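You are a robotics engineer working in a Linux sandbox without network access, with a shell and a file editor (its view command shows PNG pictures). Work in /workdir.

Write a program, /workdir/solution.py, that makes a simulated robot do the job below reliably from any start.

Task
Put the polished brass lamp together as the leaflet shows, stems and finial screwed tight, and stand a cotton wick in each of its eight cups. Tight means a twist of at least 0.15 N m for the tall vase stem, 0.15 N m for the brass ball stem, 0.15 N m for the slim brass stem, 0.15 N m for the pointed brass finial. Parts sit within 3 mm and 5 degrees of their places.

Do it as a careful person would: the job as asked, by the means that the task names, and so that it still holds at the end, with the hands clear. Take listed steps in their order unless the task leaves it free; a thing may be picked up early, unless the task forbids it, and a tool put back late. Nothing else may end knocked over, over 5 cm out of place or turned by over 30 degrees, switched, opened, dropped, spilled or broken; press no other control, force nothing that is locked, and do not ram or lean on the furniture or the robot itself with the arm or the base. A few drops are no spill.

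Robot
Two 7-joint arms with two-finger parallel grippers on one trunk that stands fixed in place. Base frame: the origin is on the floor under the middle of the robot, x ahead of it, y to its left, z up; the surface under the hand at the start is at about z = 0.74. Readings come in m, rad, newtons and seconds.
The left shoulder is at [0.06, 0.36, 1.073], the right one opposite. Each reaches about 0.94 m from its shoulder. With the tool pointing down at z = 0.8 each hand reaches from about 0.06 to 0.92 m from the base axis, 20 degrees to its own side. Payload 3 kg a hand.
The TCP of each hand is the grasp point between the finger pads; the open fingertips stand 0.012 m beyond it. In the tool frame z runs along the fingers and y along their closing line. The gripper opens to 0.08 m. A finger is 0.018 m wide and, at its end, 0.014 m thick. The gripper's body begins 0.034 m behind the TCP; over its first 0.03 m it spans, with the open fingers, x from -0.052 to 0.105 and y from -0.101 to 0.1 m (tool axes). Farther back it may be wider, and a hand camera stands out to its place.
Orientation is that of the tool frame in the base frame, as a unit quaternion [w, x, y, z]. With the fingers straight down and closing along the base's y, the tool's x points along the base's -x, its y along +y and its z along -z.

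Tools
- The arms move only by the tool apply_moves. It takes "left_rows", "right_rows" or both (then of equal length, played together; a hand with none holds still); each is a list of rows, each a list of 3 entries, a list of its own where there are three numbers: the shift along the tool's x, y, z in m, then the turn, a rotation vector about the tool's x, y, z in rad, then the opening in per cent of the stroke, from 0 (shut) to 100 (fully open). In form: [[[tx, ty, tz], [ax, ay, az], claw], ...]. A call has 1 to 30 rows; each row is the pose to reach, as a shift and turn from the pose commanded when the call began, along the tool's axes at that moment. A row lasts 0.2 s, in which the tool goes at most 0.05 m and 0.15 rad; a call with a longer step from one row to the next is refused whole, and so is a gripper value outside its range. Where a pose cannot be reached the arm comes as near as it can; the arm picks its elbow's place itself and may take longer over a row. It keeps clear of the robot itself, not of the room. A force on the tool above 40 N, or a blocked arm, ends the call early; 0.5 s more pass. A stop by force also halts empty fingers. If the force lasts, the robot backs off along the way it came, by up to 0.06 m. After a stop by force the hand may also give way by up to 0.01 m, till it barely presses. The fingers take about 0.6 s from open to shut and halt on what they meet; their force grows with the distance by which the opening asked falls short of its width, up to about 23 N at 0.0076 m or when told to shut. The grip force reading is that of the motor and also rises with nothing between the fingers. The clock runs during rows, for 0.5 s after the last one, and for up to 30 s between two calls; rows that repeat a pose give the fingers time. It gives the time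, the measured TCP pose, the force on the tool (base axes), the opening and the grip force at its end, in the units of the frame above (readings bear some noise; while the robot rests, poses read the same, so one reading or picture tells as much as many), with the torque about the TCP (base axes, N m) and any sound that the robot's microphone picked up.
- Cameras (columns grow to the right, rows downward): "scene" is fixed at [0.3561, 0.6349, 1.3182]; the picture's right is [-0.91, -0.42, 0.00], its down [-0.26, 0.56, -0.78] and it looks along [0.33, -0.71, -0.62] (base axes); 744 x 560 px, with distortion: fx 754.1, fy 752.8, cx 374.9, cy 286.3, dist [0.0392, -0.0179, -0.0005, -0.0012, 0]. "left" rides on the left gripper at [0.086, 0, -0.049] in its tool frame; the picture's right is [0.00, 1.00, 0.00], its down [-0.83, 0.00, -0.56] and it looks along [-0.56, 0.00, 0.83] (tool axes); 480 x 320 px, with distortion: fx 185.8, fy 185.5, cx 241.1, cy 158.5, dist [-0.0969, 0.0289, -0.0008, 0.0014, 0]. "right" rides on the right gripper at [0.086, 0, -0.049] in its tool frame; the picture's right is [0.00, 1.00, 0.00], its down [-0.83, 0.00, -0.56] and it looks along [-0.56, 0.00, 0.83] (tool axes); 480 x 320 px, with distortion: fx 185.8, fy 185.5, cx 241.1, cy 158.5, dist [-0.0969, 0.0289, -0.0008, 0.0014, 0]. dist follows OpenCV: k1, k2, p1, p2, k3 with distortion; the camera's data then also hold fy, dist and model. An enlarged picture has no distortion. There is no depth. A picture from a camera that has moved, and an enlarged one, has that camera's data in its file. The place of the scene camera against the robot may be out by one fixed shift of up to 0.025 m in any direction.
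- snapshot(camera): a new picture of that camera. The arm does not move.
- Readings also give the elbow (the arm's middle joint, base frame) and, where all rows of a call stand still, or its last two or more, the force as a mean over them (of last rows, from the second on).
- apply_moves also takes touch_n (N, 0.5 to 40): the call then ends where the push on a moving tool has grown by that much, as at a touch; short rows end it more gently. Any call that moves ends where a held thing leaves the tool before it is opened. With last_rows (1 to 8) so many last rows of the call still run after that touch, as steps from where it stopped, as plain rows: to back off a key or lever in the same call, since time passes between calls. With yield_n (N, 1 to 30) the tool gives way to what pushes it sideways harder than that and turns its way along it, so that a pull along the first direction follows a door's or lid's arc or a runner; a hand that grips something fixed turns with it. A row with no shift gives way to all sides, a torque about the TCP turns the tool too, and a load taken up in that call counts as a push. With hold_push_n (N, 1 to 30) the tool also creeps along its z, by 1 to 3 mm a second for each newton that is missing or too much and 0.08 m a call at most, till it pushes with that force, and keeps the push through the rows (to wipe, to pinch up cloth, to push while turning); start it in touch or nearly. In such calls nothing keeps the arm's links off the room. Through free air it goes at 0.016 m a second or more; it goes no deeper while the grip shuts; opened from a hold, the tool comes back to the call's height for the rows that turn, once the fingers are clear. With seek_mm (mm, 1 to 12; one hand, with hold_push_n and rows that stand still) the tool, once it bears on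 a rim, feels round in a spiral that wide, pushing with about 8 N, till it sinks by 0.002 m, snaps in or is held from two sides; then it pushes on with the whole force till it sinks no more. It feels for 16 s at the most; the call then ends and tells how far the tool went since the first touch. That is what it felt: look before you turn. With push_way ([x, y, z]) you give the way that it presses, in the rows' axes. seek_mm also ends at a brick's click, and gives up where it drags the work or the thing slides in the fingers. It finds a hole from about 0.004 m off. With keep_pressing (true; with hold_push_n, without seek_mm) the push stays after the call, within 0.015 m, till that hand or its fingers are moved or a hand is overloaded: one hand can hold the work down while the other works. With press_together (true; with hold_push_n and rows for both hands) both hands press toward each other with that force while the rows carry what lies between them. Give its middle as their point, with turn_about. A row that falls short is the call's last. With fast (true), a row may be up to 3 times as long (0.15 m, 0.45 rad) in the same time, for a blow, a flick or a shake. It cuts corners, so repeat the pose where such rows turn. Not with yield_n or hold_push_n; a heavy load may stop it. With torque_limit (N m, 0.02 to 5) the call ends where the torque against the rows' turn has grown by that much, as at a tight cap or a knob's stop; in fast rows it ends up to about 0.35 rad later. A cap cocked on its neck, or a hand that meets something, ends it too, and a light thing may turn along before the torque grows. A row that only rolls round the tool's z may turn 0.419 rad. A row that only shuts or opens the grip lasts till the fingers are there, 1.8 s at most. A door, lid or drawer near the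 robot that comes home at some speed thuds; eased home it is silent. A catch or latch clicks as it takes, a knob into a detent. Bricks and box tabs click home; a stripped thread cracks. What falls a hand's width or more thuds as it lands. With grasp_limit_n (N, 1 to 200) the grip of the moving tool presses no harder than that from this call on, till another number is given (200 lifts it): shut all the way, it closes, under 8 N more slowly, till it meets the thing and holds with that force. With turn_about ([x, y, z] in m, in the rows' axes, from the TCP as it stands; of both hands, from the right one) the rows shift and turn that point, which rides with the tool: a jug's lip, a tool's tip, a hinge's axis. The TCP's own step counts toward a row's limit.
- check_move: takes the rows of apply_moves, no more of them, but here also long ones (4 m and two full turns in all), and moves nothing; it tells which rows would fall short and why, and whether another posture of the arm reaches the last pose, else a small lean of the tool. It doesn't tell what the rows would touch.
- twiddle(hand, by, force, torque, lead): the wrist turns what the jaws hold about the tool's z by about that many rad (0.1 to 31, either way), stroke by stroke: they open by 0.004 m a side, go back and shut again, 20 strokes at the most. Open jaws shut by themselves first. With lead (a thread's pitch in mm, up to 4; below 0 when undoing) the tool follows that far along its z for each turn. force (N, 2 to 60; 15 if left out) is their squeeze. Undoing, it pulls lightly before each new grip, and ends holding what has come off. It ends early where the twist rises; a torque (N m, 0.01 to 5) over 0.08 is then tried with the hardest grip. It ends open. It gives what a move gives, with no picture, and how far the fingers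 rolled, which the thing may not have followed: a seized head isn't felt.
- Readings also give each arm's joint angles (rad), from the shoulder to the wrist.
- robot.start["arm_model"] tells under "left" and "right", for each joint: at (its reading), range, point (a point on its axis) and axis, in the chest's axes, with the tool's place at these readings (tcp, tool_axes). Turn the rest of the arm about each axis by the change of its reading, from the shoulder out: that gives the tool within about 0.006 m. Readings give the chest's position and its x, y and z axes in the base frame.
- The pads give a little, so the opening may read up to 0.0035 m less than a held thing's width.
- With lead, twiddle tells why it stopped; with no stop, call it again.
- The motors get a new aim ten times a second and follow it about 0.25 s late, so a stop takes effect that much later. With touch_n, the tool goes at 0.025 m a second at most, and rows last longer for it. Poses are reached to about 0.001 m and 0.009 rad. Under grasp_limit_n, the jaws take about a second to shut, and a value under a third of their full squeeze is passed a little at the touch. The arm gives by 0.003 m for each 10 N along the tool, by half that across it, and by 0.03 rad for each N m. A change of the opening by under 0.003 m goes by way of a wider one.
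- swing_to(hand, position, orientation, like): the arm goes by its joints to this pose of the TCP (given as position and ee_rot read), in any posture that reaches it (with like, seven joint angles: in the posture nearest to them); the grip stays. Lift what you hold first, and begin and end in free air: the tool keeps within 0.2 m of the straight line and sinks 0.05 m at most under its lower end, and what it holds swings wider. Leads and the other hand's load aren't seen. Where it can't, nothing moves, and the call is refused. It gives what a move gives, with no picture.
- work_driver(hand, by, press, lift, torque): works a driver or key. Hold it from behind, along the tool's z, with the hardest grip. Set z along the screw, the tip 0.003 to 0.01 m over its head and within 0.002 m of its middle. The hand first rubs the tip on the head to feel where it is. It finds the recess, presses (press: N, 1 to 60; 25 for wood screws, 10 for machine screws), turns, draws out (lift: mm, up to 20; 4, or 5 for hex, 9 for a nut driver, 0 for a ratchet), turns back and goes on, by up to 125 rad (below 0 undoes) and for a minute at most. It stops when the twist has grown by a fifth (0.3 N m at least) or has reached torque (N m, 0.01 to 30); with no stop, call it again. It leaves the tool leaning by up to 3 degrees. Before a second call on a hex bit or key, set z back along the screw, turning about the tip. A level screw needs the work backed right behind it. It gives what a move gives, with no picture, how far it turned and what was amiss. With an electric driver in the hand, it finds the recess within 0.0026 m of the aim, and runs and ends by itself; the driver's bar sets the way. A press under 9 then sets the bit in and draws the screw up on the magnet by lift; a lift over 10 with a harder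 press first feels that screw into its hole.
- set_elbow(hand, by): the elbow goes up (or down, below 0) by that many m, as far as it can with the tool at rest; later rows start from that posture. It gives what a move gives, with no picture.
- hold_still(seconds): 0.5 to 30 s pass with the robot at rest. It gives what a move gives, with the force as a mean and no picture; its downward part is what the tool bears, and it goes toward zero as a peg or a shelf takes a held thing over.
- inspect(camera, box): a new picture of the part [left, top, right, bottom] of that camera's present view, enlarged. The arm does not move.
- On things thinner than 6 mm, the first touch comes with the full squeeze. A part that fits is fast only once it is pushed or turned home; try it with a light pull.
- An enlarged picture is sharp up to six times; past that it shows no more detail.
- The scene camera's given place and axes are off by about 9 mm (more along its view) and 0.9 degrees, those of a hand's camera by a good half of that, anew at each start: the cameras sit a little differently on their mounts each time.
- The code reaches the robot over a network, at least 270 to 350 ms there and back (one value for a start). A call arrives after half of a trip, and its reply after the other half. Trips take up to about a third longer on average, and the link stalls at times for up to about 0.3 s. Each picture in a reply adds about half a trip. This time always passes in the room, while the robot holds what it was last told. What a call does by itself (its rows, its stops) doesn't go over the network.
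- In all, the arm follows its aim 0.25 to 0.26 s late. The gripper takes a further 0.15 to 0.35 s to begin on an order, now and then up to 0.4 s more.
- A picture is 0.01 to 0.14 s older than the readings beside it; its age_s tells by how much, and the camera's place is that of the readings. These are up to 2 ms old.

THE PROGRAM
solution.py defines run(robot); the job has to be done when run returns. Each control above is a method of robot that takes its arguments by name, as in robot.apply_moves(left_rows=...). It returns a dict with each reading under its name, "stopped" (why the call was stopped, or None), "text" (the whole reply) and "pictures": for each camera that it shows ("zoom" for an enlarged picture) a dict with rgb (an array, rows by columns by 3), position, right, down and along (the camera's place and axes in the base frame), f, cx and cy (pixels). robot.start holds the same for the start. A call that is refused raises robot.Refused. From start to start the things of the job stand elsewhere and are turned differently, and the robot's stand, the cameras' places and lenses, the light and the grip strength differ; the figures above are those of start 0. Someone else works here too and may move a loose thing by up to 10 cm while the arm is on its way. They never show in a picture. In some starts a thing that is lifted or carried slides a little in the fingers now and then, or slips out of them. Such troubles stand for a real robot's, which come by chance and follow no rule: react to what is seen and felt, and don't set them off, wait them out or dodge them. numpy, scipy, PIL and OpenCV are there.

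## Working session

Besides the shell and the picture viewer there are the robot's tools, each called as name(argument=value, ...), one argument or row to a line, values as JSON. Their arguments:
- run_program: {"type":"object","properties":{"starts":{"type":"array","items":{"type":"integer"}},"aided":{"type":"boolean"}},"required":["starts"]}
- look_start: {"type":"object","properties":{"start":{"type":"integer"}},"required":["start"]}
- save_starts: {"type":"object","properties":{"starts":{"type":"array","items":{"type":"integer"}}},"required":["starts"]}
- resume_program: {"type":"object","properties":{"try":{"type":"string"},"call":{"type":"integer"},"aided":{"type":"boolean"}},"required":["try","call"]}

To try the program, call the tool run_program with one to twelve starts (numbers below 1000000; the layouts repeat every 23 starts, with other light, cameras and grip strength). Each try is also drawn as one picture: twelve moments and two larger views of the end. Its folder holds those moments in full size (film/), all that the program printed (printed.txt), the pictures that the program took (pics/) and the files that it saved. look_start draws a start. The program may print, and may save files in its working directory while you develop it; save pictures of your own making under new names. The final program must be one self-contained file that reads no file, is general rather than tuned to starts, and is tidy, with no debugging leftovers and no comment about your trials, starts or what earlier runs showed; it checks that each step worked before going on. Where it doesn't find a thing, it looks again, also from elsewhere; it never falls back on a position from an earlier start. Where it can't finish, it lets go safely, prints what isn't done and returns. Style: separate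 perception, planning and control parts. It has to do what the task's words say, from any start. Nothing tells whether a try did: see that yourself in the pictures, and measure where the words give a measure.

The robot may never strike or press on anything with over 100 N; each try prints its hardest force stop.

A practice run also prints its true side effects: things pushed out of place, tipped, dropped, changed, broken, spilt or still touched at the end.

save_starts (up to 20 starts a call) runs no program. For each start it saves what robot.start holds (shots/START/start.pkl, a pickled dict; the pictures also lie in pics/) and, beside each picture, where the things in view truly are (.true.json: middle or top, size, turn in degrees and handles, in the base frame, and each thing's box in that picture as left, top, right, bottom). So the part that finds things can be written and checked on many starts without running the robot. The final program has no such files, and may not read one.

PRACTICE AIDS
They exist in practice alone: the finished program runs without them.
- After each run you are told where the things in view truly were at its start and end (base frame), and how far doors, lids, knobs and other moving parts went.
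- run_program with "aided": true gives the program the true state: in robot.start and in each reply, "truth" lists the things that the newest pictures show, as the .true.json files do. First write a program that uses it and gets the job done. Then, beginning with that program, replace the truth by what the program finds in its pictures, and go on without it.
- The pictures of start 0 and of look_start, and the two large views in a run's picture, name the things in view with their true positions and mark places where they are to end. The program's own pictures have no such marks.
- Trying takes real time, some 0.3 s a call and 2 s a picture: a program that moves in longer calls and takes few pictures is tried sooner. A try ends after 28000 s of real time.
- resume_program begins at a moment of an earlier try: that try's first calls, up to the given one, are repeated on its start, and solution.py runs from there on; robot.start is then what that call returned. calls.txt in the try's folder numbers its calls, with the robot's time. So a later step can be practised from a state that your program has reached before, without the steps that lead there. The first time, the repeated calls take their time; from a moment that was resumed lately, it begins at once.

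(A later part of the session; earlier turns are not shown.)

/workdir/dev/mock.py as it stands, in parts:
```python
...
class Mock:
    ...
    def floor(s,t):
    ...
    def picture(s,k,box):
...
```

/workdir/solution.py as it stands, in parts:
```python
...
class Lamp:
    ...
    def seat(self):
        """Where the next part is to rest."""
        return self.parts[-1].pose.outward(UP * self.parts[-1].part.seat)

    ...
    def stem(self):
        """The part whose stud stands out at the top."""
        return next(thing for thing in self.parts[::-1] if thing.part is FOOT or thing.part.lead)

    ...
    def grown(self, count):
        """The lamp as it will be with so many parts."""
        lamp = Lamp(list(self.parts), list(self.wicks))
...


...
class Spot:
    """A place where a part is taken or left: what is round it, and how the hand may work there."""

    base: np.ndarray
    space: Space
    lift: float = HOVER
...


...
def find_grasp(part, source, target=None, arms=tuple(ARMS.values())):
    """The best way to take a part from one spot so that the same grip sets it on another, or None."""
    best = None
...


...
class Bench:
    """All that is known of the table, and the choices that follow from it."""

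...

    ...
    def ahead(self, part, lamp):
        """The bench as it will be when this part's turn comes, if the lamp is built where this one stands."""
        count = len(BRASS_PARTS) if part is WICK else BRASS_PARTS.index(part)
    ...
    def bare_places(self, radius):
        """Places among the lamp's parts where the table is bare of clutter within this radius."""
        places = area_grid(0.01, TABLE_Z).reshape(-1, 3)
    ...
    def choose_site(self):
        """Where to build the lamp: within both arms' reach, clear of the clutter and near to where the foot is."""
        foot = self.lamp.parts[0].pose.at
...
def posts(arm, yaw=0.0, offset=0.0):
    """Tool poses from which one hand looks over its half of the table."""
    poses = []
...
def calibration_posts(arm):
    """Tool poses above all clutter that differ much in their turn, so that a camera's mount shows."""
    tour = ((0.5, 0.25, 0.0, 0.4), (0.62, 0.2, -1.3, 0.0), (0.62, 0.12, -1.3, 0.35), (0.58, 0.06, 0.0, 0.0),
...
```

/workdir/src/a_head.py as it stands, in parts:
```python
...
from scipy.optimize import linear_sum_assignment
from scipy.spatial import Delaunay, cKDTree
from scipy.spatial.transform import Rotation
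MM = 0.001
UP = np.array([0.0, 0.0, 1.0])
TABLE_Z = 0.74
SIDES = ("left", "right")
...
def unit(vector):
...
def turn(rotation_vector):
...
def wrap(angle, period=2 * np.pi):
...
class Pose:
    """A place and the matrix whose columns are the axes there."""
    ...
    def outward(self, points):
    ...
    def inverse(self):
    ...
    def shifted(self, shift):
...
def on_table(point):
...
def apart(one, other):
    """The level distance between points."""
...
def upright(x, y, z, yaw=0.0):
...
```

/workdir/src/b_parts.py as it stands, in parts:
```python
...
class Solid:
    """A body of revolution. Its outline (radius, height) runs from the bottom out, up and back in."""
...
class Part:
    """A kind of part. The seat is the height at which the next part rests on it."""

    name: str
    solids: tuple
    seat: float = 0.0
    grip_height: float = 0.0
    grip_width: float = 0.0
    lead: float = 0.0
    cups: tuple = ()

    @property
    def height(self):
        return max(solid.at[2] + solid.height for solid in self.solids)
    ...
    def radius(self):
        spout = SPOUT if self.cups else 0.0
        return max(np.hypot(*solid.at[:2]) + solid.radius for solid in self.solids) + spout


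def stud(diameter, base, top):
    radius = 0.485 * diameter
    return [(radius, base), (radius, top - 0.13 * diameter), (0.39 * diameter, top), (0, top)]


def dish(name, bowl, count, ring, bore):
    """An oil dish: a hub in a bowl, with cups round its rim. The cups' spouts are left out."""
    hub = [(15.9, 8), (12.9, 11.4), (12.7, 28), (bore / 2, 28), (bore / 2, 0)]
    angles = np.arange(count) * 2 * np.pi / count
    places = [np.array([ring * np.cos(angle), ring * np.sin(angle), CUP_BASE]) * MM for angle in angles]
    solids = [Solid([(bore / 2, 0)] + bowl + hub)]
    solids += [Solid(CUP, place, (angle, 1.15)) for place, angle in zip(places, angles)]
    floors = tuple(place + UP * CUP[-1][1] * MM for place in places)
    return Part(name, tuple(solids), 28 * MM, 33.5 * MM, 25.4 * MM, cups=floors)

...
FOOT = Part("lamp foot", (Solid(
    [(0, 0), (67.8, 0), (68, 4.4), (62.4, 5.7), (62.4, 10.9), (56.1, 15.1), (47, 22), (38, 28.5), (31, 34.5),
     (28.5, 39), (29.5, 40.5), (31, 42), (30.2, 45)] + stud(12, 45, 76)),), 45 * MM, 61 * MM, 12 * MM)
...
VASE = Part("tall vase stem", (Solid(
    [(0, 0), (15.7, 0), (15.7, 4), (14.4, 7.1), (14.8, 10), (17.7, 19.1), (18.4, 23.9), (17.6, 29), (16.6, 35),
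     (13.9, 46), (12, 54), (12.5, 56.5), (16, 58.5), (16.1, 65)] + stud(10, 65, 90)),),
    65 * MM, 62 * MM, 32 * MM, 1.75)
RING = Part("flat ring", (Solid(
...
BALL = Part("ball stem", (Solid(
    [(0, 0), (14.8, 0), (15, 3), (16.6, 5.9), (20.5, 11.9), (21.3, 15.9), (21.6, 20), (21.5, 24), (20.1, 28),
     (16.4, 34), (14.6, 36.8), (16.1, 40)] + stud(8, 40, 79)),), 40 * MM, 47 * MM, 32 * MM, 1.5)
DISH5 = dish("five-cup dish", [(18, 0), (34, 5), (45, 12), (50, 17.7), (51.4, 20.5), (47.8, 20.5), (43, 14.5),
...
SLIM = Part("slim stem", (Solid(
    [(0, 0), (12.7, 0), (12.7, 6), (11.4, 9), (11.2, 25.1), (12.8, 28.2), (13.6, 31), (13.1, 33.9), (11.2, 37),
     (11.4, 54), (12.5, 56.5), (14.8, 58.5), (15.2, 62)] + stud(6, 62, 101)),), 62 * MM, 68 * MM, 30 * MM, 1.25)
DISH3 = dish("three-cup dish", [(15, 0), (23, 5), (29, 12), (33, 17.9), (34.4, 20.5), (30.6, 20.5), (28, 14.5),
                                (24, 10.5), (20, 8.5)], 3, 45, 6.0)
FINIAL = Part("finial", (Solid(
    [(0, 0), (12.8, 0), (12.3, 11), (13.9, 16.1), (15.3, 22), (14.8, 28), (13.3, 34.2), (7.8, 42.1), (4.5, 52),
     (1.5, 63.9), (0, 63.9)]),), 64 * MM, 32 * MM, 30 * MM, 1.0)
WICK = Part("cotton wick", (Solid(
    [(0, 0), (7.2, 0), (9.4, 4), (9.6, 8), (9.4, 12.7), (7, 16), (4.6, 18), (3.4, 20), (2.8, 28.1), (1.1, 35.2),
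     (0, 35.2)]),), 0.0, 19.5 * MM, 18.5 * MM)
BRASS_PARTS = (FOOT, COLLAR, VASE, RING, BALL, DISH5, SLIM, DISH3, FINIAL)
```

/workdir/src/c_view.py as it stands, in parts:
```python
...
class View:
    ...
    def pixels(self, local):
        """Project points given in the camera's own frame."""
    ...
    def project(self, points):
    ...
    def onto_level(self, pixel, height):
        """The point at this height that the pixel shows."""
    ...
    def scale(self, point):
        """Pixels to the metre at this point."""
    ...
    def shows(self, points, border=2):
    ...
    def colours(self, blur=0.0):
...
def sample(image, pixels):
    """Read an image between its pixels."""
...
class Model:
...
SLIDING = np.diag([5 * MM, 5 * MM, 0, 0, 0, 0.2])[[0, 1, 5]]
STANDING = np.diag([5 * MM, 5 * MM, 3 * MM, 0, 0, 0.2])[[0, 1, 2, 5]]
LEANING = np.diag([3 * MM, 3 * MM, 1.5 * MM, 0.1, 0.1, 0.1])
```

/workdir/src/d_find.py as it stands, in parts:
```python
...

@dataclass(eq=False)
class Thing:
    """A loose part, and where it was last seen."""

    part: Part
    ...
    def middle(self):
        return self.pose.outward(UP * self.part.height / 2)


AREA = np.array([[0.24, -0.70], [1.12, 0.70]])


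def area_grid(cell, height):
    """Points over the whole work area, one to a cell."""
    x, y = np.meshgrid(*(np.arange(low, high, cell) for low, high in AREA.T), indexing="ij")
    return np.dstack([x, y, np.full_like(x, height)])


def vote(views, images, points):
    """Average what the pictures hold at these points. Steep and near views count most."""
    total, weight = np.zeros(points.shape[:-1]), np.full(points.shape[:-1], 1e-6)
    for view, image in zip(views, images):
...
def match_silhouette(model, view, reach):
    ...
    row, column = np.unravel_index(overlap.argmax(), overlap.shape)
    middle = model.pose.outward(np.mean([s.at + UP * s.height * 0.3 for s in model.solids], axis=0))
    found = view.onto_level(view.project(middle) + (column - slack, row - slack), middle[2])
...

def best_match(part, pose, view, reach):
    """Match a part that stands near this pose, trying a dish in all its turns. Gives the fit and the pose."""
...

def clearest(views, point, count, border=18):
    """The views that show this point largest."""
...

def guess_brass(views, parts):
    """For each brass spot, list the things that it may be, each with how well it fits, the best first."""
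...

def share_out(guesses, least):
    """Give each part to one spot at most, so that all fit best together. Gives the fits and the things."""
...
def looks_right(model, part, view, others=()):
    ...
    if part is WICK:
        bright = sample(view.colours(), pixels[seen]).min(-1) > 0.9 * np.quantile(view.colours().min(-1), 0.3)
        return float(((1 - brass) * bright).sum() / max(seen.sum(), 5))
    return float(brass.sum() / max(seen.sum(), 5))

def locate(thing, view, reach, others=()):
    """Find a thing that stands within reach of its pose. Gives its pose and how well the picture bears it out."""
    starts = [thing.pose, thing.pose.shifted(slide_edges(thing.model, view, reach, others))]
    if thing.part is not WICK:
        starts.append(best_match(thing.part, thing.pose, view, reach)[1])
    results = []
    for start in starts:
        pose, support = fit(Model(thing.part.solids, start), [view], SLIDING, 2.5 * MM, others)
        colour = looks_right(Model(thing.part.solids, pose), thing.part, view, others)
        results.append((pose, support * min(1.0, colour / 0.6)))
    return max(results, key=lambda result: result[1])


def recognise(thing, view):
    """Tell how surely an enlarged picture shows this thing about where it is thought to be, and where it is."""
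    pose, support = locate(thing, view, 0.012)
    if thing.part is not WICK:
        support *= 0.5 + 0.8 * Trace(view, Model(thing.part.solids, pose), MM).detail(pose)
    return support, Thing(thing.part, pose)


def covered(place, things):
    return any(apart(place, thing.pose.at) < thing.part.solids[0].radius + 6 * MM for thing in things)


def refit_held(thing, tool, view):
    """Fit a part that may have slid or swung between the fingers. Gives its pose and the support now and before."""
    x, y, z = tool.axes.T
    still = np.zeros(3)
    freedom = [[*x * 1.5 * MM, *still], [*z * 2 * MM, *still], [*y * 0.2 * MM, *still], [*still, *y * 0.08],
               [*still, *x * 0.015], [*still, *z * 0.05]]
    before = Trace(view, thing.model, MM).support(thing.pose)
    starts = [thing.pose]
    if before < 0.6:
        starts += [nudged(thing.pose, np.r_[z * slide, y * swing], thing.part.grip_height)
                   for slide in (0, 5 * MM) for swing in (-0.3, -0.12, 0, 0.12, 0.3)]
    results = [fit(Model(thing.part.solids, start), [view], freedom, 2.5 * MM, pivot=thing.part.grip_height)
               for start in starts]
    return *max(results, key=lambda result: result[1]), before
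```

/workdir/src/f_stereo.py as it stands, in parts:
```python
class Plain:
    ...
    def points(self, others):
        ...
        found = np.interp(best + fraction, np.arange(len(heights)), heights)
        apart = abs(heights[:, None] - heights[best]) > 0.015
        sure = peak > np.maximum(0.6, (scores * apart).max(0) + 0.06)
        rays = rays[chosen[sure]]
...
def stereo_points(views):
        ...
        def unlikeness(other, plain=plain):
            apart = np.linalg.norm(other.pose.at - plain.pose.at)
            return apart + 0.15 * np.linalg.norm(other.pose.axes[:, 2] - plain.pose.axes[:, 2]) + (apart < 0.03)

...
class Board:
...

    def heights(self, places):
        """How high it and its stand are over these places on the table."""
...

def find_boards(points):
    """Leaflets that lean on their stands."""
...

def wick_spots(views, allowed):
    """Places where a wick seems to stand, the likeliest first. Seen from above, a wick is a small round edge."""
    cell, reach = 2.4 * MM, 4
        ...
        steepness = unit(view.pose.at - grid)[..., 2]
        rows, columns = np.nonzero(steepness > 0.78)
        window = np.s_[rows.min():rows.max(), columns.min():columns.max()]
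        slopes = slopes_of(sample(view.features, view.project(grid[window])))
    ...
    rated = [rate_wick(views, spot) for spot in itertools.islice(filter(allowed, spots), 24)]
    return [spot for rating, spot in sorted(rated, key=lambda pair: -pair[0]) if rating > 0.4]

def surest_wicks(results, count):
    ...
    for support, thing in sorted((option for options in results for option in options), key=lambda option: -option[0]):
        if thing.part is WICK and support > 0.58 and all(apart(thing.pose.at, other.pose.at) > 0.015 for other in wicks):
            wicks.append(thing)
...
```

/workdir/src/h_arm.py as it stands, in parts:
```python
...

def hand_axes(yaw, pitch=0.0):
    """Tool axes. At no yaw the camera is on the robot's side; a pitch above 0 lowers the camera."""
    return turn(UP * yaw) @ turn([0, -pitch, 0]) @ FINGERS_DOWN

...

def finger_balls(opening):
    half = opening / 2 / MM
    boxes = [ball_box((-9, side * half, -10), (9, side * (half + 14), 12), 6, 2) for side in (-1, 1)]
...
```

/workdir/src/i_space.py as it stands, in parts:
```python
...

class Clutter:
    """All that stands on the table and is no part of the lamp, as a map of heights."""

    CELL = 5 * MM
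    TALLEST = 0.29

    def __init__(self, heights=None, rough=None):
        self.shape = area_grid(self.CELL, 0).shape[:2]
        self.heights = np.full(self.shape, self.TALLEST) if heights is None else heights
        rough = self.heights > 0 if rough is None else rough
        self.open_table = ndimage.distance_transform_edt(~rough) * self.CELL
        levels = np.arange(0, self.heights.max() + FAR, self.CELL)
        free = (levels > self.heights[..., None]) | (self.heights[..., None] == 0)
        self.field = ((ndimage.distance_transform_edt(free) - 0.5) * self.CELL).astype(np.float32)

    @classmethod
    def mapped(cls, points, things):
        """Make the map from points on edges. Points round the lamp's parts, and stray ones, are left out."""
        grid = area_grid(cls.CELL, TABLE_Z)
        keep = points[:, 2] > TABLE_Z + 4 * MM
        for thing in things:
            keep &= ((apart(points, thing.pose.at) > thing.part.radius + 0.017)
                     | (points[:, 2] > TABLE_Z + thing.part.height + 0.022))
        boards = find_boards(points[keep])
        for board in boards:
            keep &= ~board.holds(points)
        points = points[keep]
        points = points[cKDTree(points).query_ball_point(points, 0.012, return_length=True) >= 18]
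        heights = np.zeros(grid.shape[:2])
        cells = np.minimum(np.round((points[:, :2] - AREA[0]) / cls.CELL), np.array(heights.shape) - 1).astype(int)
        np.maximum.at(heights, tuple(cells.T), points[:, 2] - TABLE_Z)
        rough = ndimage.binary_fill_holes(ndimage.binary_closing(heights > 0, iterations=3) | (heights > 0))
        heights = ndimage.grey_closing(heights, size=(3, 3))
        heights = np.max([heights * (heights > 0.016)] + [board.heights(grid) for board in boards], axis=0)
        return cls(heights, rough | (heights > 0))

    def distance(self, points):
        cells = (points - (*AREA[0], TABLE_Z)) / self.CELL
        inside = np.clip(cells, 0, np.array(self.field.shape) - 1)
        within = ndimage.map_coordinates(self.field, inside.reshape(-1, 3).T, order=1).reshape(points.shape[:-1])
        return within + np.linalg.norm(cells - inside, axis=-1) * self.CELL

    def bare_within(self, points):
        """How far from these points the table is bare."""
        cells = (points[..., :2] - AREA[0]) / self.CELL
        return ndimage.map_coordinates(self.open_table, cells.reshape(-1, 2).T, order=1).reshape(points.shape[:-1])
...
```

View /workdir/tmp/sheet.png

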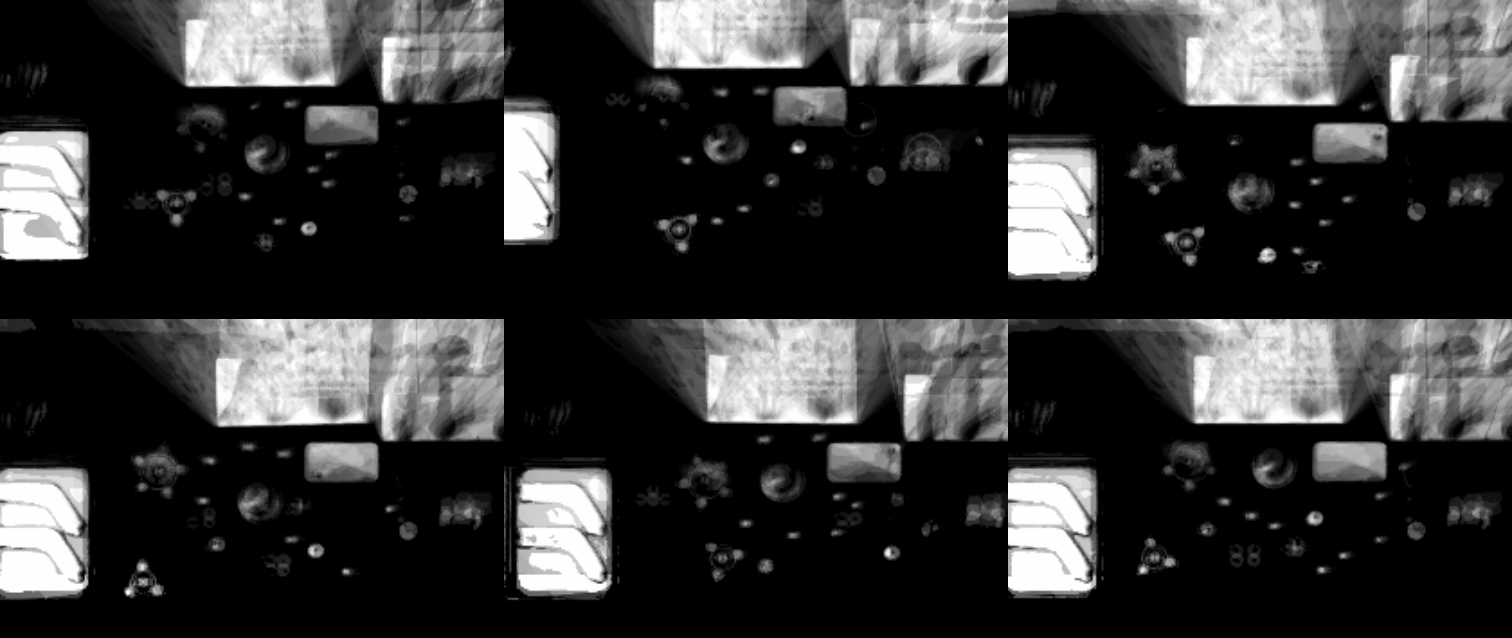

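```bash
cd /workdir; cp -r src tmp/src_v1; python - <<'EOF'
import re
def sub(path,old,new,count=1):
    s=open(path).read(); assert old in s,(path,old); open(path,'w').write(s.replace(old,new,count))
# ---- parts
sub('src/b_parts.py','''    """A kind of part. The seat is the height at which the next part rests on it."""
''','''    """A kind of part.

    The seat is the height at which the next part rests on it. A part that can fall over has a balance: the height of
    its centre of mass.
    """
''')
sub('src/b_parts.py','''    cups: tuple = ()

    @property
    def height(self):''','''    balance: float = 0.0
    cups: tuple = ()

    @property
    def height(self):''')
sub('src/b_parts.py','''for solid in self.solids) + spout
''','''for solid in self.solids) + spout

    @property
    def base_radius(self):
        return self.solids[0].outline[1, 0]

    def width_between(self, low, high):
        """How wide the part is at its widest between these heights."""
        core = self.solids[0].core[int(max(low, 0) / Solid.CELL) + 2:int(high / Solid.CELL) + 3]
        return 2 * (np.flatnonzero(core.any(0)).max() + 1) * Solid.CELL

    def lying(self, spot, heading, tilt):
        """Its pose when it lies on its side with its centre of mass over this spot."""
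        axes = turn(UP * heading) @ turn([0, tilt, 0])
        height = (self.solids[0].outline @ (np.sin(tilt), -np.cos(tilt))).max()
        return Pose(spot - axes[:, 2] * self.balance * (1, 1, 0) + UP * height, axes)
''')
sub('src/b_parts.py','32 * MM, 1.75)','32 * MM, 1.75, 32 * MM)')
sub('src/b_parts.py','47 * MM, 32 * MM, 1.5)','47 * MM, 32 * MM, 1.5, 22 * MM)')
sub('src/b_parts.py','62 * MM, 68 * MM, 30 * MM, 1.25)','\n    62 * MM, 68 * MM, 30 * MM, 1.25, 34 * MM)')
sub('src/b_parts.py','stud(6, 62, 101)),), \n','stud(6, 62, 101)),),\n')
sub('src/b_parts.py','32 * MM, 30 * MM, 1.0)','32 * MM, 30 * MM, 1.0, 22 * MM)')
sub('src/b_parts.py','19.5 * MM, 18.5 * MM)','19.5 * MM, 18.5 * MM, balance=9.5 * MM)')
sub('src/b_parts.py','SLIM, DISH3, FINIAL)\n','SLIM, DISH3, FINIAL)\nALL_PARTS = BRASS_PARTS + (WICK,) * 8\nTHREAD = 5 * MM\n')
# ---- view
sub('src/c_view.py','''STANDING = np.diag([5 * MM, 5 * MM, 3 * MM, 0, 0, 0.2])[[0, 1, 2, 5]]
LEANING = np.diag([3 * MM, 3 * MM, 1.5 * MM, 0.1, 0.1, 0.1])''','''STANDING = np.diag([5 * MM, 5 * MM, 3 * MM, 0, 0, 0.2])[[0, 1, 2, 5]]
TUMBLING = np.diag([5 * MM, 5 * MM, 4 * MM, 0.2, 0.2, 0.2])''')
# ---- find
sub('src/d_find.py','''@dataclass(eq=False)
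class Thing:
    """A loose part, and where it was last seen."""
''','''class Cover:
    """Things that hide the table in one picture."""

    def __init__(self, view, things):
        self.view = view
        mask = np.zeros(view.size[::-1], np.uint8)
        for thing in things:
            mask |= thing.model.silhouette(view)
        self.mask = cv2.dilate(mask, np.ones((3, 3), np.uint8))

    def hides(self, points, _eye):
        return sample(self.mask, self.view.project(points)) > 0


@dataclass(eq=False)
class Thing:
    """A part, and where it was last seen."""
''')
sub('src/d_find.py','''        return self.pose.outward(UP * self.part.height / 2)


AREA''','''        return self.pose.outward(UP * self.part.height / 2)

    @property
    def ends(self):
        return self.pose.outward(np.outer((0, self.part.height), UP))

    @property
    def fallen(self):
        return self.pose.tilt > 0.3

    def floor_of(self, cup):
        return self.pose.outward(self.part.cups[cup])


AREA''')
s=open('src/d_find.py').read()
a=s.index('def best_match('); b=s.index('def clearest(')
s=s[:a]+'''def postures(part, spot, fallen):
    """The poses that a part may have on this spot: a dish in all its turns, and lying down if it may have fallen."""
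    yaws = np.linspace(0, 2 * np.pi / len(part.cups), 9)[:-1] if part.cups else [0.0]
    poses = [upright(*spot, yaw) for yaw in yaws]
    if fallen and part.balance:
        poses += [part.lying(spot, heading, 1.68) for heading in np.arange(16) * np.pi / 8]
    return poses


def best_match(part, poses, views, reach):
    """Match a brass part to pictures, near each of these poses. Gives the best fit and the pose that goes with it."""
    results = []
    for pose in poses:
        overlaps, shifts = zip(*(match_silhouette(Model(part.solids, pose), view, reach) for view in views))
        results.append((np.mean(overlaps), pose.shifted(np.median(shifts, axis=0))))
    return max(results, key=lambda result: result[0])


'''+s[b:]
a=s.index('def guess_brass('); b=s.index('def share_out(')
s=s[:a]+'''def guess_brass(views, parts, fallen=False):
    """For each brass spot, list the things that it may be, each with how well it fits, the best first."""
    guesses = []
    for spot, area in brass_spots(views):
        chosen, options = clearest(views, spot, 5), []
        for part in parts:
            if chosen and 0.2 < area / (np.pi * part.solids[0].radius ** 2) < (8 if fallen else 4):
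                overlap, pose = best_match(part, postures(part, spot, fallen), chosen, 0.025)
                options.append((overlap, Thing(part, pose)))
        options = sorted((option for option in options if option[0] > 0.35), key=lambda option: -option[0])
        if options:
            guesses.append(options)
    return guesses


'''+s[b:]
s=s.replace('''    middle = model.pose.outward(np.mean([s.at + UP * s.height * 0.3 for s in model.solids], axis=0))''','''    middle = model.pose.outward(np.mean([solid.at + UP * solid.height * 0.3 for solid in model.solids], axis=0))''')
s=s.replace('''        bright = sample(view.colours(), pixels[seen]).min(-1) > 0.9 * np.quantile(view.colours().min(-1), 0.3)
        return float(((1 - brass) * bright).sum() / max(seen.sum(), 5))''','''        paleness = view.colours().min(-1)
        pale = sample(paleness, pixels[seen]) > min(0.9 * np.quantile(paleness, 0.3), 50)
        return float(((1 - brass) * pale).sum() / max(seen.sum(), 5))''')
a=s.index('def locate('); b=s.index('def recognise(')
s=s[:a]+'''def locate(thing, view, reach, others=()):
    """Find a thing that is within reach of its pose. Gives its pose and how well the picture bears it out."""
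    part = thing.part
    starts = [thing.pose, thing.pose.shifted(slide_edges(thing.model, view, reach, others))]
    if part is not WICK:
        turned = postures(part, thing.pose.at, False)
        if thing.fallen:
            turned = [nudged(thing.pose, np.r_[0, 0, 0, UP * yaw], part.balance) for yaw in np.arange(-3, 4) * 0.1]
        starts.append(best_match(part, turned, [view], reach)[1])
    results = []
    for start in starts:
        pose, support = fit(Model(part.solids, start), [view], SLIDING, 2.5 * MM, others, part.balance)
        colour = looks_right(Model(part.solids, pose), part, view, others)
        results.append((pose, support * min(1.0, colour / 0.6)))
    return max(results, key=lambda result: result[1])


def triangulate(thing, views, others=()):
    """Fit a thing to pictures from several places, with its height free, and its tilt too if it has fallen."""
    ray = thing.middle - views[-1].pose.at
    tilts = (0.0, -0.2, 0.2) if thing.fallen else (0.0,)
    results = []
    for rise, tilt in itertools.product((0.0, -4 * MM, 4 * MM), tilts):
        step = np.r_[ray * rise / ray[2], unit(np.cross(UP, thing.pose.axes[:, 2])) * tilt]
        start = Model(thing.part.solids, nudged(thing.pose, step, thing.part.balance))
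        results.append(fit(start, views, TUMBLING if thing.fallen else STANDING, 2 * MM, others, thing.part.balance))
        if results[-1][1] > 0.85:
            break
    pose = max(results, key=lambda result: result[1])[0]
    if not thing.fallen and abs(pose.at[2] - TABLE_Z) < 2 * MM:
        pose = pose.shifted(ray * (TABLE_Z - pose.at[2]) / ray[2])
    return pose


def cup_floor(dish, cup, view, others=()):
    """Where a picture shows the middle of a cup's floor."""
    pose, support = fit(Model((dish.part.solids[1 + cup],), dish.pose), [view], SLIDING[:2] * 0.3, 2 * MM, others)
    return replace(dish, pose=pose if support > 0.4 else dish.pose).floor_of(cup)


'''+s[b:]
a=s.index('def refit_held(')
s=s[:a]+'''def refit_held(thing, tool, view, loose=False):
    """Fit a part that may have slid or swung between the fingers. Gives its pose and the support now and before.

    A loose hold, on a thin end, may let it lean any way.
    """
    x, y, z = tool.axes.T
    still = np.zeros(3)
    freedom = [[*x * 1.5 * MM, *still], [*z * 2 * MM, *still], [*y * 0.3 * MM, *still], [*still, *y * 0.08],
               [*still, *x * (0.1 if loose else 0.015)], [*still, *z * 0.05]]
    pivot = np.clip(thing.pose.inward(tool.at)[2], 0, thing.part.height)
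    before = Trace(view, thing.model, MM).support(thing.pose)
    best = fit(thing.model, [view], freedom, 2.5 * MM, pivot=pivot)
    steps = [np.r_[z * slide, y * swing + x * lean] for slide in (0, 5 * MM, 0.01, 0.016)
             for swing in (0, -0.15, 0.15, -0.35, 0.35, -0.6, 0.6) for lean in ((0, -0.3, 0.3) if loose else (0,))]
    for step in steps[1:]:
        if best[1] < (0.85 if thing.part is WICK else 0.55):
            start = Model(thing.part.solids, nudged(thing.pose, step, pivot))
            best = max(best, fit(start, [view], freedom, 2.5 * MM, pivot=pivot), key=lambda result: result[1])
    return *best, before


def pale_spots(dish, view, others):
    """Places in a dish where a picture shows a patch that is pale and not brass, the largest first."""
    inside = cv2.erode(dish.model.silhouette(view), np.ones((3, 3), np.uint8)) > Cover(view, others).mask
    paleness = view.colours(1).min(-1)
    pale = inside & (view.brass < 0.3) & (paleness > np.quantile(paleness[inside], 0.6) if inside.any() else False)
    labels, count = ndimage.label(ndimage.binary_opening(pale, np.ones((3, 3))))
    areas = np.bincount(labels.ravel())[1:] / view.scale(dish.pose.at) ** 2
    spots = []
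    for label in np.argsort(-areas)[:3]:
        if areas[label] > (8 * MM) ** 2:
            pixel = np.argwhere(labels == label + 1).mean(0)[::-1]
            spots.append(view.onto_level(pixel, dish.pose.at[2] + 0.022) - UP * 0.01)
    return spots


def bright_table(views):
    """For each cell of the work area, the share of pictures in which it is much brighter than the table."""
    grid = area_grid(CELL, TABLE_Z)
    middle = grid[20:120, 60:220].reshape(-1, 3)
    images = []
    for view in views:
        grey = view.colours(1).mean(2)
        table = sample(grey, view.project(middle[view.shows(middle)]))
        images.append((grey > 1.8 * np.quantile(table if len(table) else grey, 0.35) + 10).astype(np.float32))
    return vote(views, images, grid)
'''
s=s.replace("AREA = np.array([[0.24, -0.70], [1.12, 0.70]])\n","AREA = np.array([[0.24, -0.70], [1.12, 0.70]])\nCELL = 5 * MM\n")
s=s.replace("    labels, count = ndimage.label(ndimage.binary_opening(pale, np.ones((3, 3))))","    labels = ndimage.label(ndimage.binary_opening(pale, np.ones((3, 3))))[0]")
open('src/d_find.py','w').write(s)
# ---- boards
s=open('src/f_stereo.py').read()
a=s.index('    def heights(self, places):'); b=s.index('def find_boards')
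s=s[:a]+'''    def distance(self, points):
        """How far these points are from it, with all that is behind it taken as solid."""
        local = self.pose.inward(points)
        over = points[..., 2] - TABLE_Z - self.length * self.pose.axes[2, 1]
        ahead, aside = np.maximum(local[..., 2], over), abs(local[..., 0]) - self.width / 2
        return np.hypot(np.maximum(ahead, 0), np.maximum(aside, 0)) + np.minimum(np.maximum(ahead, aside), 0)


'''+s[b:]
s=s.replace('''def wick_spots(views, allowed):
    """Places where a wick seems to stand, the likeliest first. Seen from above, a wick is a small round edge."""''','''def wick_spots(views, allowed, least):
    """Places where a wick seems to be, the likeliest first. Seen from above, a wick is a small round edge."""''')
s=s.replace("if rating > 0.4]","if rating > least]")
s=s.replace('''        rows, columns = np.nonzero(steepness > 0.78)
''','''        rows, columns = np.nonzero(steepness > 0.78)
''')
s=s.replace('''all(apart(thing.pose.at, other.pose.at) > 0.015 for other in wicks)''','''all(apart(thing.middle, other.middle) > 0.015 for other in wicks)''')
s=s.replace('''        apart = abs(heights[:, None] - heights[best]) > 0.015
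        sure = peak > np.maximum(0.6, (scores * apart).max(0) + 0.06)''','''        elsewhere = abs(heights[:, None] - heights[best]) > 0.015
        sure = peak > np.maximum(0.6, (scores * elsewhere).max(0) + 0.06)''')
s=s.replace('''            apart = np.linalg.norm(other.pose.at - plain.pose.at)
            return apart + 0.15 * np.linalg.norm(other.pose.axes[:, 2] - plain.pose.axes[:, 2]) + (apart < 0.03)''','''            span = np.linalg.norm(other.pose.at - plain.pose.at)
            return span + 0.15 * np.linalg.norm(other.pose.axes[:, 2] - plain.pose.axes[:, 2]) + (span < 0.03)''')
open('src/f_stereo.py','w').write(s)
# ---- space
s=open('src/i_space.py').read()
a=s.index('class Clutter:')
s=s[:a]+'''class Clutter:
    """All that stands on the table and is no part of the lamp: leaflets, and a map of heights for the rest."""

    TALLEST = 0.29

    def __init__(self, heights=None, rough=None, boards=()):
        self.heights = np.full(area_grid(CELL, 0).shape[:2], self.TALLEST) if heights is None else heights
        self.boards = boards
        self.open_table = ndimage.distance_transform_edt(self.heights == 0 if rough is None else ~rough) * CELL
        levels = np.arange(0, self.heights.max() + FAR, CELL)
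        free = (levels > self.heights[..., None]) | (self.heights[..., None] == 0)
        self.field = ((ndimage.distance_transform_edt(free) - 0.5) * CELL).astype(np.float32)

    @classmethod
    def mapped(cls, points, brightness, things):
        """Make the map from points on edges, and from the table's brightness, which gives away flat things."""
        grid = area_grid(CELL, TABLE_Z)
        keep, bright = points[:, 2] > TABLE_Z + 4 * MM, brightness > 0.25
        for thing in things:
            keep &= ((apart(points, thing.pose.at) > thing.part.radius + 0.017)
                     | (points[:, 2] > TABLE_Z + thing.part.height + 0.022))
            if thing.part is not WICK:
                bright &= apart(grid, thing.pose.at) > thing.part.radius + 0.01
        boards = find_boards(points[keep])
        for board in boards:
            keep &= ~board.holds(points)
        points = points[keep]
        points = points[cKDTree(points).query_ball_point(points, 0.012, return_length=True) >= 18]
        heights = np.zeros(grid.shape[:2])
        cells = np.minimum(np.round((points[:, :2] - AREA[0]) / CELL), np.array(heights.shape) - 1).astype(int)
        np.maximum.at(heights, tuple(cells.T), points[:, 2] - TABLE_Z)
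        rough = (heights > 0) | ndimage.binary_opening(bright, np.ones((7, 7)))
        rough = ndimage.binary_fill_holes(ndimage.binary_closing(rough, iterations=3) | rough)
        for board in boards:
            rough |= board.distance(grid) < CELL / 2
        heights = ndimage.grey_closing(heights, size=(3, 3))
        return cls(heights * (heights > 0.016), rough, boards)

    def distance(self, points):
        cells = (points - (*AREA[0], TABLE_Z)) / CELL
        inside = np.clip(cells, 0, np.array(self.field.shape) - 1)
        within = ndimage.map_coordinates(self.field, inside.reshape(-1, 3).T, order=1).reshape(points.shape[:-1])
        return np.min([within + np.linalg.norm(cells - inside, axis=-1) * CELL]
                      + [board.distance(points) for board in self.boards], axis=0)

    def bare_within(self, points):
        """How far from these points the table is bare."""
        cells = (points[..., :2] - AREA[0]) / CELL
        return ndimage.map_coordinates(self.open_table, cells.reshape(-1, 2).T, order=1).reshape(points.shape[:-1])


@dataclass
class Space:
    """What a hand has to keep clear of.

    Snug things are those that the fingers work on: they may come close. The give is how much of its usual room the
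    hand may do without beside the clutter.
    """

    clutter: Clutter
    things: list
    snug: tuple = ()
    give: float = 0.0

    def distance(self, points):
        return np.minimum(self.clutter.distance(points) + self.give, distance_from(self.things, points))

    def room(self, arm, poses, opening, load=None):
        """The room to spare round the arm at each of these tool poses. Below 0 won't do."""
        at, axes = stacked(poses)
        fingers = finger_balls(round(opening, 3))
        balls = np.concatenate([GRIPPER_BALLS, fingers] + ([] if load is None else [load]))
        centres = np.concatenate([arm.link_balls(at, axes), at[:, None] + balls[:, :3] @ axes.swapaxes(1, 2)], axis=1)
        radii, slack = np.concatenate([arm.FOREARM[:, 2:], balls[:, 3:]]).T
        room = (self.distance(centres) - radii - slack).min(1)
        body = len(arm.FOREARM) + len(GRIPPER_BALLS)
        above = centres[..., 2] - TABLE_Z - radii - slack
        near = np.minimum((distance_from(self.snug, centres[:, :body]) - radii[:body] - 0.5 * MM).min(1),
                          above[:, body:body + len(fingers)].min(1) + MM)
        return np.min([room, above[:, :body].min(1), np.where(near < 0, near, FAR)], axis=0)

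    def sees(self, eye, thing):
        """How far the line of sight to a thing stays from all else."""
        line = np.linspace(thing.middle + unit(eye - thing.middle) * 0.015, eye, 60)
        others = [other for other in self.things if other is not thing]
        return float(replace(self, things=others).distance(line).min())

    def route(self, arm, start, goal, opening, load=None):
        """Tool poses that lead from one pose to another, short and with room to spare."""
        least = min(0.0, *self.room(arm, [start, goal], opening, load) - 3 * MM)
        tightest = min(0.0, *arm.ease([start, goal])) - 5 * MM
        nodes = [start, goal, arm.rest] + [end.shifted(UP * lift) for end in (start, goal) for lift in (0.06, 0.14, 0.26)]
        for pose in (start, goal, arm.between(start, goal, 0.5)[0]):
            inward = unit(on_table(arm.rest.at) - on_table(pose.at))
            nodes += [Pose(on_table(pose.at) + inward * pull + UP * (height - TABLE_Z), pose.axes)
                      for pull in (0.08, 0.22) for height in (max(start.at[2], goal.at[2]), 1.06, 1.18)]
        usable = (arm.ease(nodes) >= tightest) & (self.room(arm, nodes, opening, load) >= least)
        nodes = list(itertools.compress(nodes, usable))
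        at, axes = stacked(nodes)
        costs = (np.linalg.norm(at[:, None] - at, axis=-1) + 0.03 * np.linalg.norm(axes[:, None] - axes, axis=(2, 3))
                 + 0.04)
        checked = set()
        while True:
            total, before = dijkstra(costs, indices=0, return_predecessors=True)
            if total[1] == np.inf:
                raise NoWay(f"the {arm.side} arm finds no free way")
            path = [1]
            while path[0]:
                path.insert(0, before[path[0]])
            legs = [leg for leg in itertools.pairwise(path) if leg not in checked]
            if not legs:
                return [nodes[i] for i in path[1:]]
            for one, other in legs:
                checked.add((one, other))
                poses = arm.between(nodes[one], nodes[other],
                                    np.linspace(0, 1, arm.steps(nodes[one], nodes[other], 0.015) + 1))
                room = self.room(arm, poses, opening, load) if arm.ease(poses).min() >= tightest else np.array([-1.0])
                straight_up = apart(at[one], at[other]) < MM and np.allclose(axes[one], axes[other])
                costs[one, other] += (np.inf if room.min() < least else
                                      0.0 if straight_up else 20 * max(0.025 - room.min(), 0))
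'''
open('src/i_space.py','w').write(s)
sub('src/a_head.py','from scipy.spatial import','from scipy.sparse.csgraph import dijkstra\nfrom scipy.spatial import')
sub('src/h_arm.py','def finger_balls(','@cache\ndef finger_balls(')
sub('src/h_arm.py','''def hand_axes(yaw, pitch=0.0):
    """Tool axes. At no yaw the camera is on the robot's side; a pitch above 0 lowers the camera."""
    return turn(UP * yaw) @ turn([0, -pitch, 0]) @ FINGERS_DOWN''','''def hand_axes(yaw, pitch=0.0, roll=0.0):
    """Tool axes. At no yaw the camera is on the robot's side. A pitch above 0 lowers the camera, a roll one finger."""
    return turn(UP * yaw) @ turn([roll, 0, 0]) @ turn([0, -pitch, 0]) @ FINGERS_DOWN''')
EOF
cat > src/j_plan.py <<'EOF'


ARMS = {side: Arm(side) for side in SIDES}
YAWS = np.radians(np.arange(0, 360, 10))
HOVER = 0.11
NEAREST = 0.42


@dataclass
class Lamp:
    """The parts that are together so far, from the foot up, and the wick in each filled cup."""

    parts: list
    wicks: dict = field(default_factory=dict)

    @property
    def things(self):
        return self.parts + list(self.wicks.values())

    @property
    def seat(self):
        """Where the next part is to rest."""
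        return self.parts[-1].pose.outward(UP * self.parts[-1].part.seat)

    @property
    def stem(self):
        """The part whose stud stands out at the top."""
        return next(thing for thing in self.parts[::-1] if thing.part is FOOT or thing.part.lead)

    @property
    def tip(self):
        return self.stem.ends[1]

    @property
    def dishes(self):
        return [thing for thing in self.parts if thing.part.cups]

    @property
    def empty_cups(self):
        """The cups that are due a wick, each as a dish and a number. The upper ones wait for the finial."""
        dishes = self.dishes if self.parts[-1].part is FINIAL else self.dishes[:1]
        return [(dish, cup) for dish in dishes for cup in range(len(dish.part.cups)) if (dish, cup) not in self.wicks]

    def place(self, thing, pose):
        """Take over where one of the parts was seen. The whole lamp shifts with it, and wicks turn with their dish."""
        shift = (pose.at - thing.pose.at) * (1, 1, 0)
        if thing.part.cups:
            slip = wrap(pose.yaw - thing.pose.yaw, 2 * np.pi / len(thing.part.cups))
            thing.pose = upright(*thing.pose.at, thing.pose.yaw + slip)
        for other in self.parts:
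            other.pose = other.pose.shifted(shift)
        for (dish, cup), wick in self.wicks.items():
            wick.pose = Pose(dish.floor_of(cup))

    def grown(self, count):
        """The lamp as it will be with so many parts."""
        lamp = Lamp(list(self.parts), dict(self.wicks))
        for part in BRASS_PARTS[len(lamp.parts):count]:
            lamp.parts.append(Thing(part, Pose(lamp.seat)))
        return lamp


@dataclass
class Spot:
    """A place where a part is taken or left: what is round it, and how the hand may work there.

    The yaws are turns about the part's own axis. Shunned are tool poses that have gone wrong before.
    """

    pose: Pose
    space: Space
    shunned: list
    lift: float = HOVER
    yaws: np.ndarray = field(default_factory=lambda: YAWS)
    most_pitch: float = np.pi
    most_lean: float = 0.0
    twiddled: bool = False


@dataclass
class Hold:
    """A way to have a part between the fingers: its pose in the tool's frame before they shut, and after."""

    before: Pose
    after: Pose
    width: float
    pitch: float
    cost: float

    @property
    def gap(self):
        """The opening with which the fingers pass down beside the part."""
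        return min(self.width + 0.014, FULL_OPENING)

    @property
    def thin(self):
        return self.width < 0.01


@dataclass
class Grasp:
    """A way to take a part: by which arm, with which hold, and at which tool pose."""

    arm: Arm
    hold: Hold
    pose: Pose
    cost: float


def hold_on(height, pad, pitch, roll=0.0):
    """A part's pose in the tool's frame, when the point at this height of its axis is at this place on the pads."""
    axes = hand_axes(0, pitch, roll)
    return Pose(UP * height - axes @ pad, axes).inverse()


@cache
def usual_holds(part):
    """Holds from above on a part that stands. The fingertips are as low at any pitch."""
    holds = []
    for pitch in (0.0, 0.2, -0.2, 0.4, -0.4, 0.55, -0.6, 0.7, -0.75, 0.85, -0.9):
        rise = max(0.012 * (np.cos(pitch) - 1) + 0.009 * abs(np.sin(pitch)), 0)
        pose = hold_on(part.grip_height + rise, np.zeros(3), pitch)
        holds.append(Hold(pose, pose, part.grip_width, pitch, 1.2 * abs(pitch)))
    return holds


@cache
def tip_holds():
    """Holds on a wick's thin end, for cramped places. The wick straightens up between rolled fingers as they shut."""
    pad = UP * 7 * MM
    holds = [Hold(hold_on(0.028, pad, pitch, roll), hold_on(0.028, pad, pitch), 6 * MM, pitch,
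                  1.0 + 0.4 * abs(pitch) + 0.4 * abs(roll))
             for pitch in (0.0, 0.15, -0.15, 0.3, -0.3, -0.5, -0.75, -1.0) for roll in (0.0, 0.3, -0.3, 0.5, -0.5)]
    return sorted(holds, key=lambda hold: hold.cost)


@cache
def side_holds(part):
    """Holds across a part that lies, from which the hand can stand it up."""
    holds = []
    for height, extra in [(part.balance + 3 * MM, 0.0)] + [(0.026, 0.5)] * (part is WICK):
        width = part.width_between(height - 7 * MM, height + 7 * MM)
        for pitch, side, depth in itertools.product((0.8, 0.95, 1.1, 1.25, 1.4, 1.57), (1, -1), (4 * MM, 8 * MM)):
            pose = hold_on(height, UP * depth, side * pitch)
            holds.append(Hold(pose, pose, width, side * pitch, extra + 30 * depth))
    return sorted(holds, key=lambda hold: hold.cost)


def stance(arm, spot, held, gap):
    """The best tool pose at which a part that is held so is on this spot, and its cost, which may be endless."""
    poses = [spot.pose @ Pose(np.zeros(3), axes) @ held.inverse() for axes in turn(np.outer(spot.yaws, UP))]
    lifts = np.linspace(0, spot.lift, 2 + int(spot.lift / 0.035))
    spare = np.min([arm.ease([pose.shifted(UP * lift) for pose in poses]) for lift in lifts[[0, -1]]], axis=0)
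    for lift in lifts:
        left = np.flatnonzero(spare > 0)
        if len(left):
            spare[left] = np.minimum(spare[left], spot.space.room(arm, [poses[i].shifted(UP * lift) for i in left], gap))
    if spot.twiddled:
        spare = ndimage.minimum_filter1d(spare, 11, mode="wrap")
    turned = np.array([wrap(Pose(pose.at, pose.axes @ FINGERS_DOWN).yaw - arm.bearing(pose.at)) for pose in poses])
    tightness = 40 * np.maximum(0.02 - spare, 0) + 150 * np.maximum(2 * spot.space.give - spare, 0)
    costs = np.where(spare > 0, tightness + 0.08 * abs(turned), np.inf)
    at, axes = stacked(poses)
    for other, pose in spot.shunned:
        if other is arm:
            alike = np.linalg.norm(at - pose.at, axis=1) / 0.03 + np.linalg.norm(axes - pose.axes, axis=(1, 2)) / 0.8
            costs += np.maximum(1 - alike, 0)
    return costs.min() + 0.3 * apart(spot.pose.at, arm.shoulder), poses[costs.argmin()]


def footing(arm, part, spot, held, gap):
    """Like a stance, but where the hand can't get low enough, the part may be left leaning to rock upright.

    Gives the cost, the tool pose and the hold that an upright part in its place would have.
    """
    for lean in np.arange(0, spot.most_lean + 1e-6, 0.09):
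        axes = turn([0, -lean * np.sign(held.axes[0, 2]) * -1, 0]) @ held.axes
        meant = Pose(held.at - axes[:, 2] * part.base_radius * np.sin(lean), axes)
        cost, pose = stance(arm, spot, meant, gap)
        if cost < np.inf:
            return cost + 4 * lean, pose, meant
    return np.inf, None, None


def find_grasp(part, source, target=None, holds=None):
    """The best way to take a part from one spot so that the same grip sets it on another, or None."""
    best = None
    for hold, arm in itertools.product(holds or usual_holds(part), ARMS.values()):
        if (best and best.cost < hold.cost + 0.4) or (target and abs(hold.pitch) > target.most_pitch):
            continue
        cost, pose = stance(arm, source, hold.before, hold.gap)
        cost += hold.cost
        if target and cost < (best.cost if best else np.inf):
            cost += footing(arm, part, target, hold.after, hold.gap)[0]
        if cost < (best.cost if best else np.inf):
            best = Grasp(arm, hold, pose, cost)
    return best


@dataclass
class Bench:
    """All that is known of the table, and the choices that follow from it."""

    clutter: Clutter
    loose: list = field(default_factory=list)
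    lamp: Lamp = field(default_factory=lambda: Lamp([]))
    extent: np.ndarray = None
    shunned: list = field(default_factory=list)

    @property
    def things(self):
        return self.loose + self.lamp.things

    @property
    def missing(self):
        """The parts of which it is not known where they are."""
        parts = list(ALL_PARTS)
        for thing in self.things:
            parts.remove(thing.part)
        return parts

    def forget(self, thing):
        self.loose = [other for other in self.loose if other is not thing]
        self.lamp.wicks = {cup: wick for cup, wick in self.lamp.wicks.items() if wick is not thing}

    def space(self, without=(), snug=()):
        return Space(self.clutter, [thing for thing in self.things if thing not in (*without, *snug)], tuple(snug))

    def hiding(self, thing):
        """The models that may hide a thing from a hand's camera."""
        return [other.model for other in self.things
                if other is not thing and apart(other.middle, thing.middle) < other.part.radius + 0.07
                and other.ends[:, 2].max() > thing.pose.at[2] + 3 * MM]

    def spot_of(self, thing):
        """The spot where a thing is. A dish is taken with the camera between two cups, what lies with level fingers."""
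        under = [dish for dish in self.things
                 if any(np.linalg.norm(dish.floor_of(cup) - thing.pose.at) < 0.02 for cup in range(len(dish.part.cups)))]
        spot = Spot(thing.pose, self.space(snug=[thing, *under]), self.shunned, 0.05 if thing.part is FOOT else HOVER)
        if thing.fallen:
            spot.yaws = np.arctan2(thing.pose.axes[2, 1], thing.pose.axes[2, 0]) + np.array([0, np.pi])
        elif thing.part.cups:
            sector = 2 * np.pi / len(thing.part.cups)
            spot.yaws = YAWS[abs(wrap(YAWS, sector)) < sector / 2 - 0.43]
        return spot

    def spot_for(self, thing, base):
        """The spot on the table where a thing would stand at this base."""
        part = thing.part
        return Spot(Pose(base), self.space([thing], [Thing(part, Pose(base))]), self.shunned,
                    0.05 if part is FOOT else HOVER,
                    most_lean=0.72 * np.arctan2(part.base_radius, part.balance) if part.balance else 0.0)

    def seat_for(self, thing):
        """The spot on the lamp's top for its next part. A cup of the upper dish goes over one of the lower."""
        seat, part = self.lamp.seat, thing.part
        space = self.space([thing], [self.lamp.parts[-1], self.lamp.stem, Thing(part, Pose(seat))])
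        yaws = self.lamp.dishes[0].pose.yaw + np.arange(15) * 2 * np.pi / 15 if part is DISH3 else YAWS
        return Spot(Pose(seat), space, self.shunned, self.lamp.tip[2] - seat[2] + 0.04, yaws, 0.0,
                    twiddled=bool(part.lead))

    def cup_for(self, thing, dish, cup):
        """The spot for a wick in one of a dish's cups."""
        pose = Pose(dish.floor_of(cup))
        return Spot(pose, self.space([thing], [dish, Thing(WICK, pose)]), self.shunned, 0.05, most_pitch=0.8)

    def ahead(self, part, lamp):
        """The bench as it will be when this part's turn comes, if the lamp is built where this one stands."""
        count = len(BRASS_PARTS) if part is WICK else BRASS_PARTS.index(part)
        gone = BRASS_PARTS[:BRASS_PARTS.index(SLIM) if part is WICK else count]
        return replace(self, loose=[thing for thing in self.loose if thing.part not in gone], lamp=lamp.grown(count))

    def handy(self, thing, lamp, base=None):
        """Tell whether one easy grip will bring a thing to the lamp, from where it is or from this base."""
        later = self.ahead(thing.part, lamp)
        source = later.spot_of(thing) if base is None else later.spot_for(thing, base)
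        if source.pose.tilt > 0.3 or apart(source.pose.at, lamp.seat) < FOOT.radius + thing.part.radius + 0.012:
            return False
        grasp = find_grasp(thing.part, source)
        if grasp is None or grasp.cost > (1.3 if base is None else 0.9):
            return False
        targets = ([later.cup_for(thing, later.lamp.dishes[1], cup) for cup in range(len(DISH3.cups))]
                   if thing.part is WICK else [later.seat_for(thing)])
        return sum(find_grasp(thing.part, source, target) is not None for target in targets) > len(targets) / 2

    def bare_places(self, radius):
        """Places among the lamp's parts where the table is bare of clutter within this radius."""
        places = area_grid(0.01, TABLE_Z).reshape(-1, 3)
        hull = Delaunay(np.r_[self.extent, np.minimum(self.extent, (NEAREST, np.inf))])
        places = places[hull.find_simplex(places[:, :2]) >= 0]
        return places[self.clutter.bare_within(places) > radius + 0.012]

    def choose_site(self):
        """Where to build the lamp: within both arms' reach, clear of the clutter and near to where the foot is."""
        foot = self.lamp.parts[0].pose.at
        places = np.r_[[foot], self.bare_places(FOOT.radius)]
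        reach = np.max([apart(places, arm.shoulder) for arm in ARMS.values()], axis=0)
        headroom = np.min([self.clutter.distance(places + UP * height) for height in (0.13, 0.2, 0.28)], axis=0)
        excess = np.maximum([reach - 0.695, abs(places[:, 1]) - 0.09, 0.5 - places[:, 0], 0.125 - headroom], 0).sum(0)
        cost = 8 * apart(places, foot) + 80 * excess
        cost[1:] += 1.5
        for thing in self.loose:
            in_the_way = apart(places, thing.pose.at) < FOOT.radius + thing.part.radius + 0.014
            shaded = np.full(len(places), thing.part not in BRASS_PARTS[:6])
            for arm in ARMS.values():
                wrist = thing.pose.at + 0.09 * unit(on_table(arm.shoulder) - thing.pose.at)
                if apart(thing.pose.at, arm.shoulder) < 0.78:
                    shaded &= np.minimum(apart(places, thing.pose.at), apart(places, wrist) - 0.04) < 0.14
            cost += np.maximum(in_the_way * (3 if thing.part.cups else 1.2), shaded)
        return places[cost.argmin()]

    def parking_places(self, thing, site, arms=tuple(ARMS.values())):
        """Free places to stand a thing on, off the lamp's site and within these arms' reach, the nearest first."""
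        places = self.bare_places(thing.part.radius + 0.01)
        for other in self.loose + self.lamp.parts[:1]:
            if other is not thing:
                radius = other.part.height / 2 if other.fallen else other.part.radius
                places = places[apart(places, other.middle) > thing.part.radius + radius + 0.03]
        reach = np.min([apart(places, arm.shoulder) for arm in arms], axis=0)
        cost = apart(places, thing.pose.at) + 4 * np.maximum(reach - 0.68, 0)
        if thing.part is not FOOT:
            cost += 4 * np.maximum(0.22 - apart(places, site), 0)
        chosen = []
        for place in places[np.argsort(cost)]:
            if len(chosen) < 30 and all(apart(place, other) > 0.04 for other in chosen):
                chosen.append(place)
        return chosen

    def ways_to_lift(self, thing, give=0.0):
        """The spot where a thing is, and those of its holds with which it can be taken there, the easiest first."""
        source = self.spot_of(thing)
        source.space.give = give
        holds = side_holds(thing.part) if thing.fallen else usual_holds(thing.part)
        grasp = find_grasp(thing.part, source, holds=holds)
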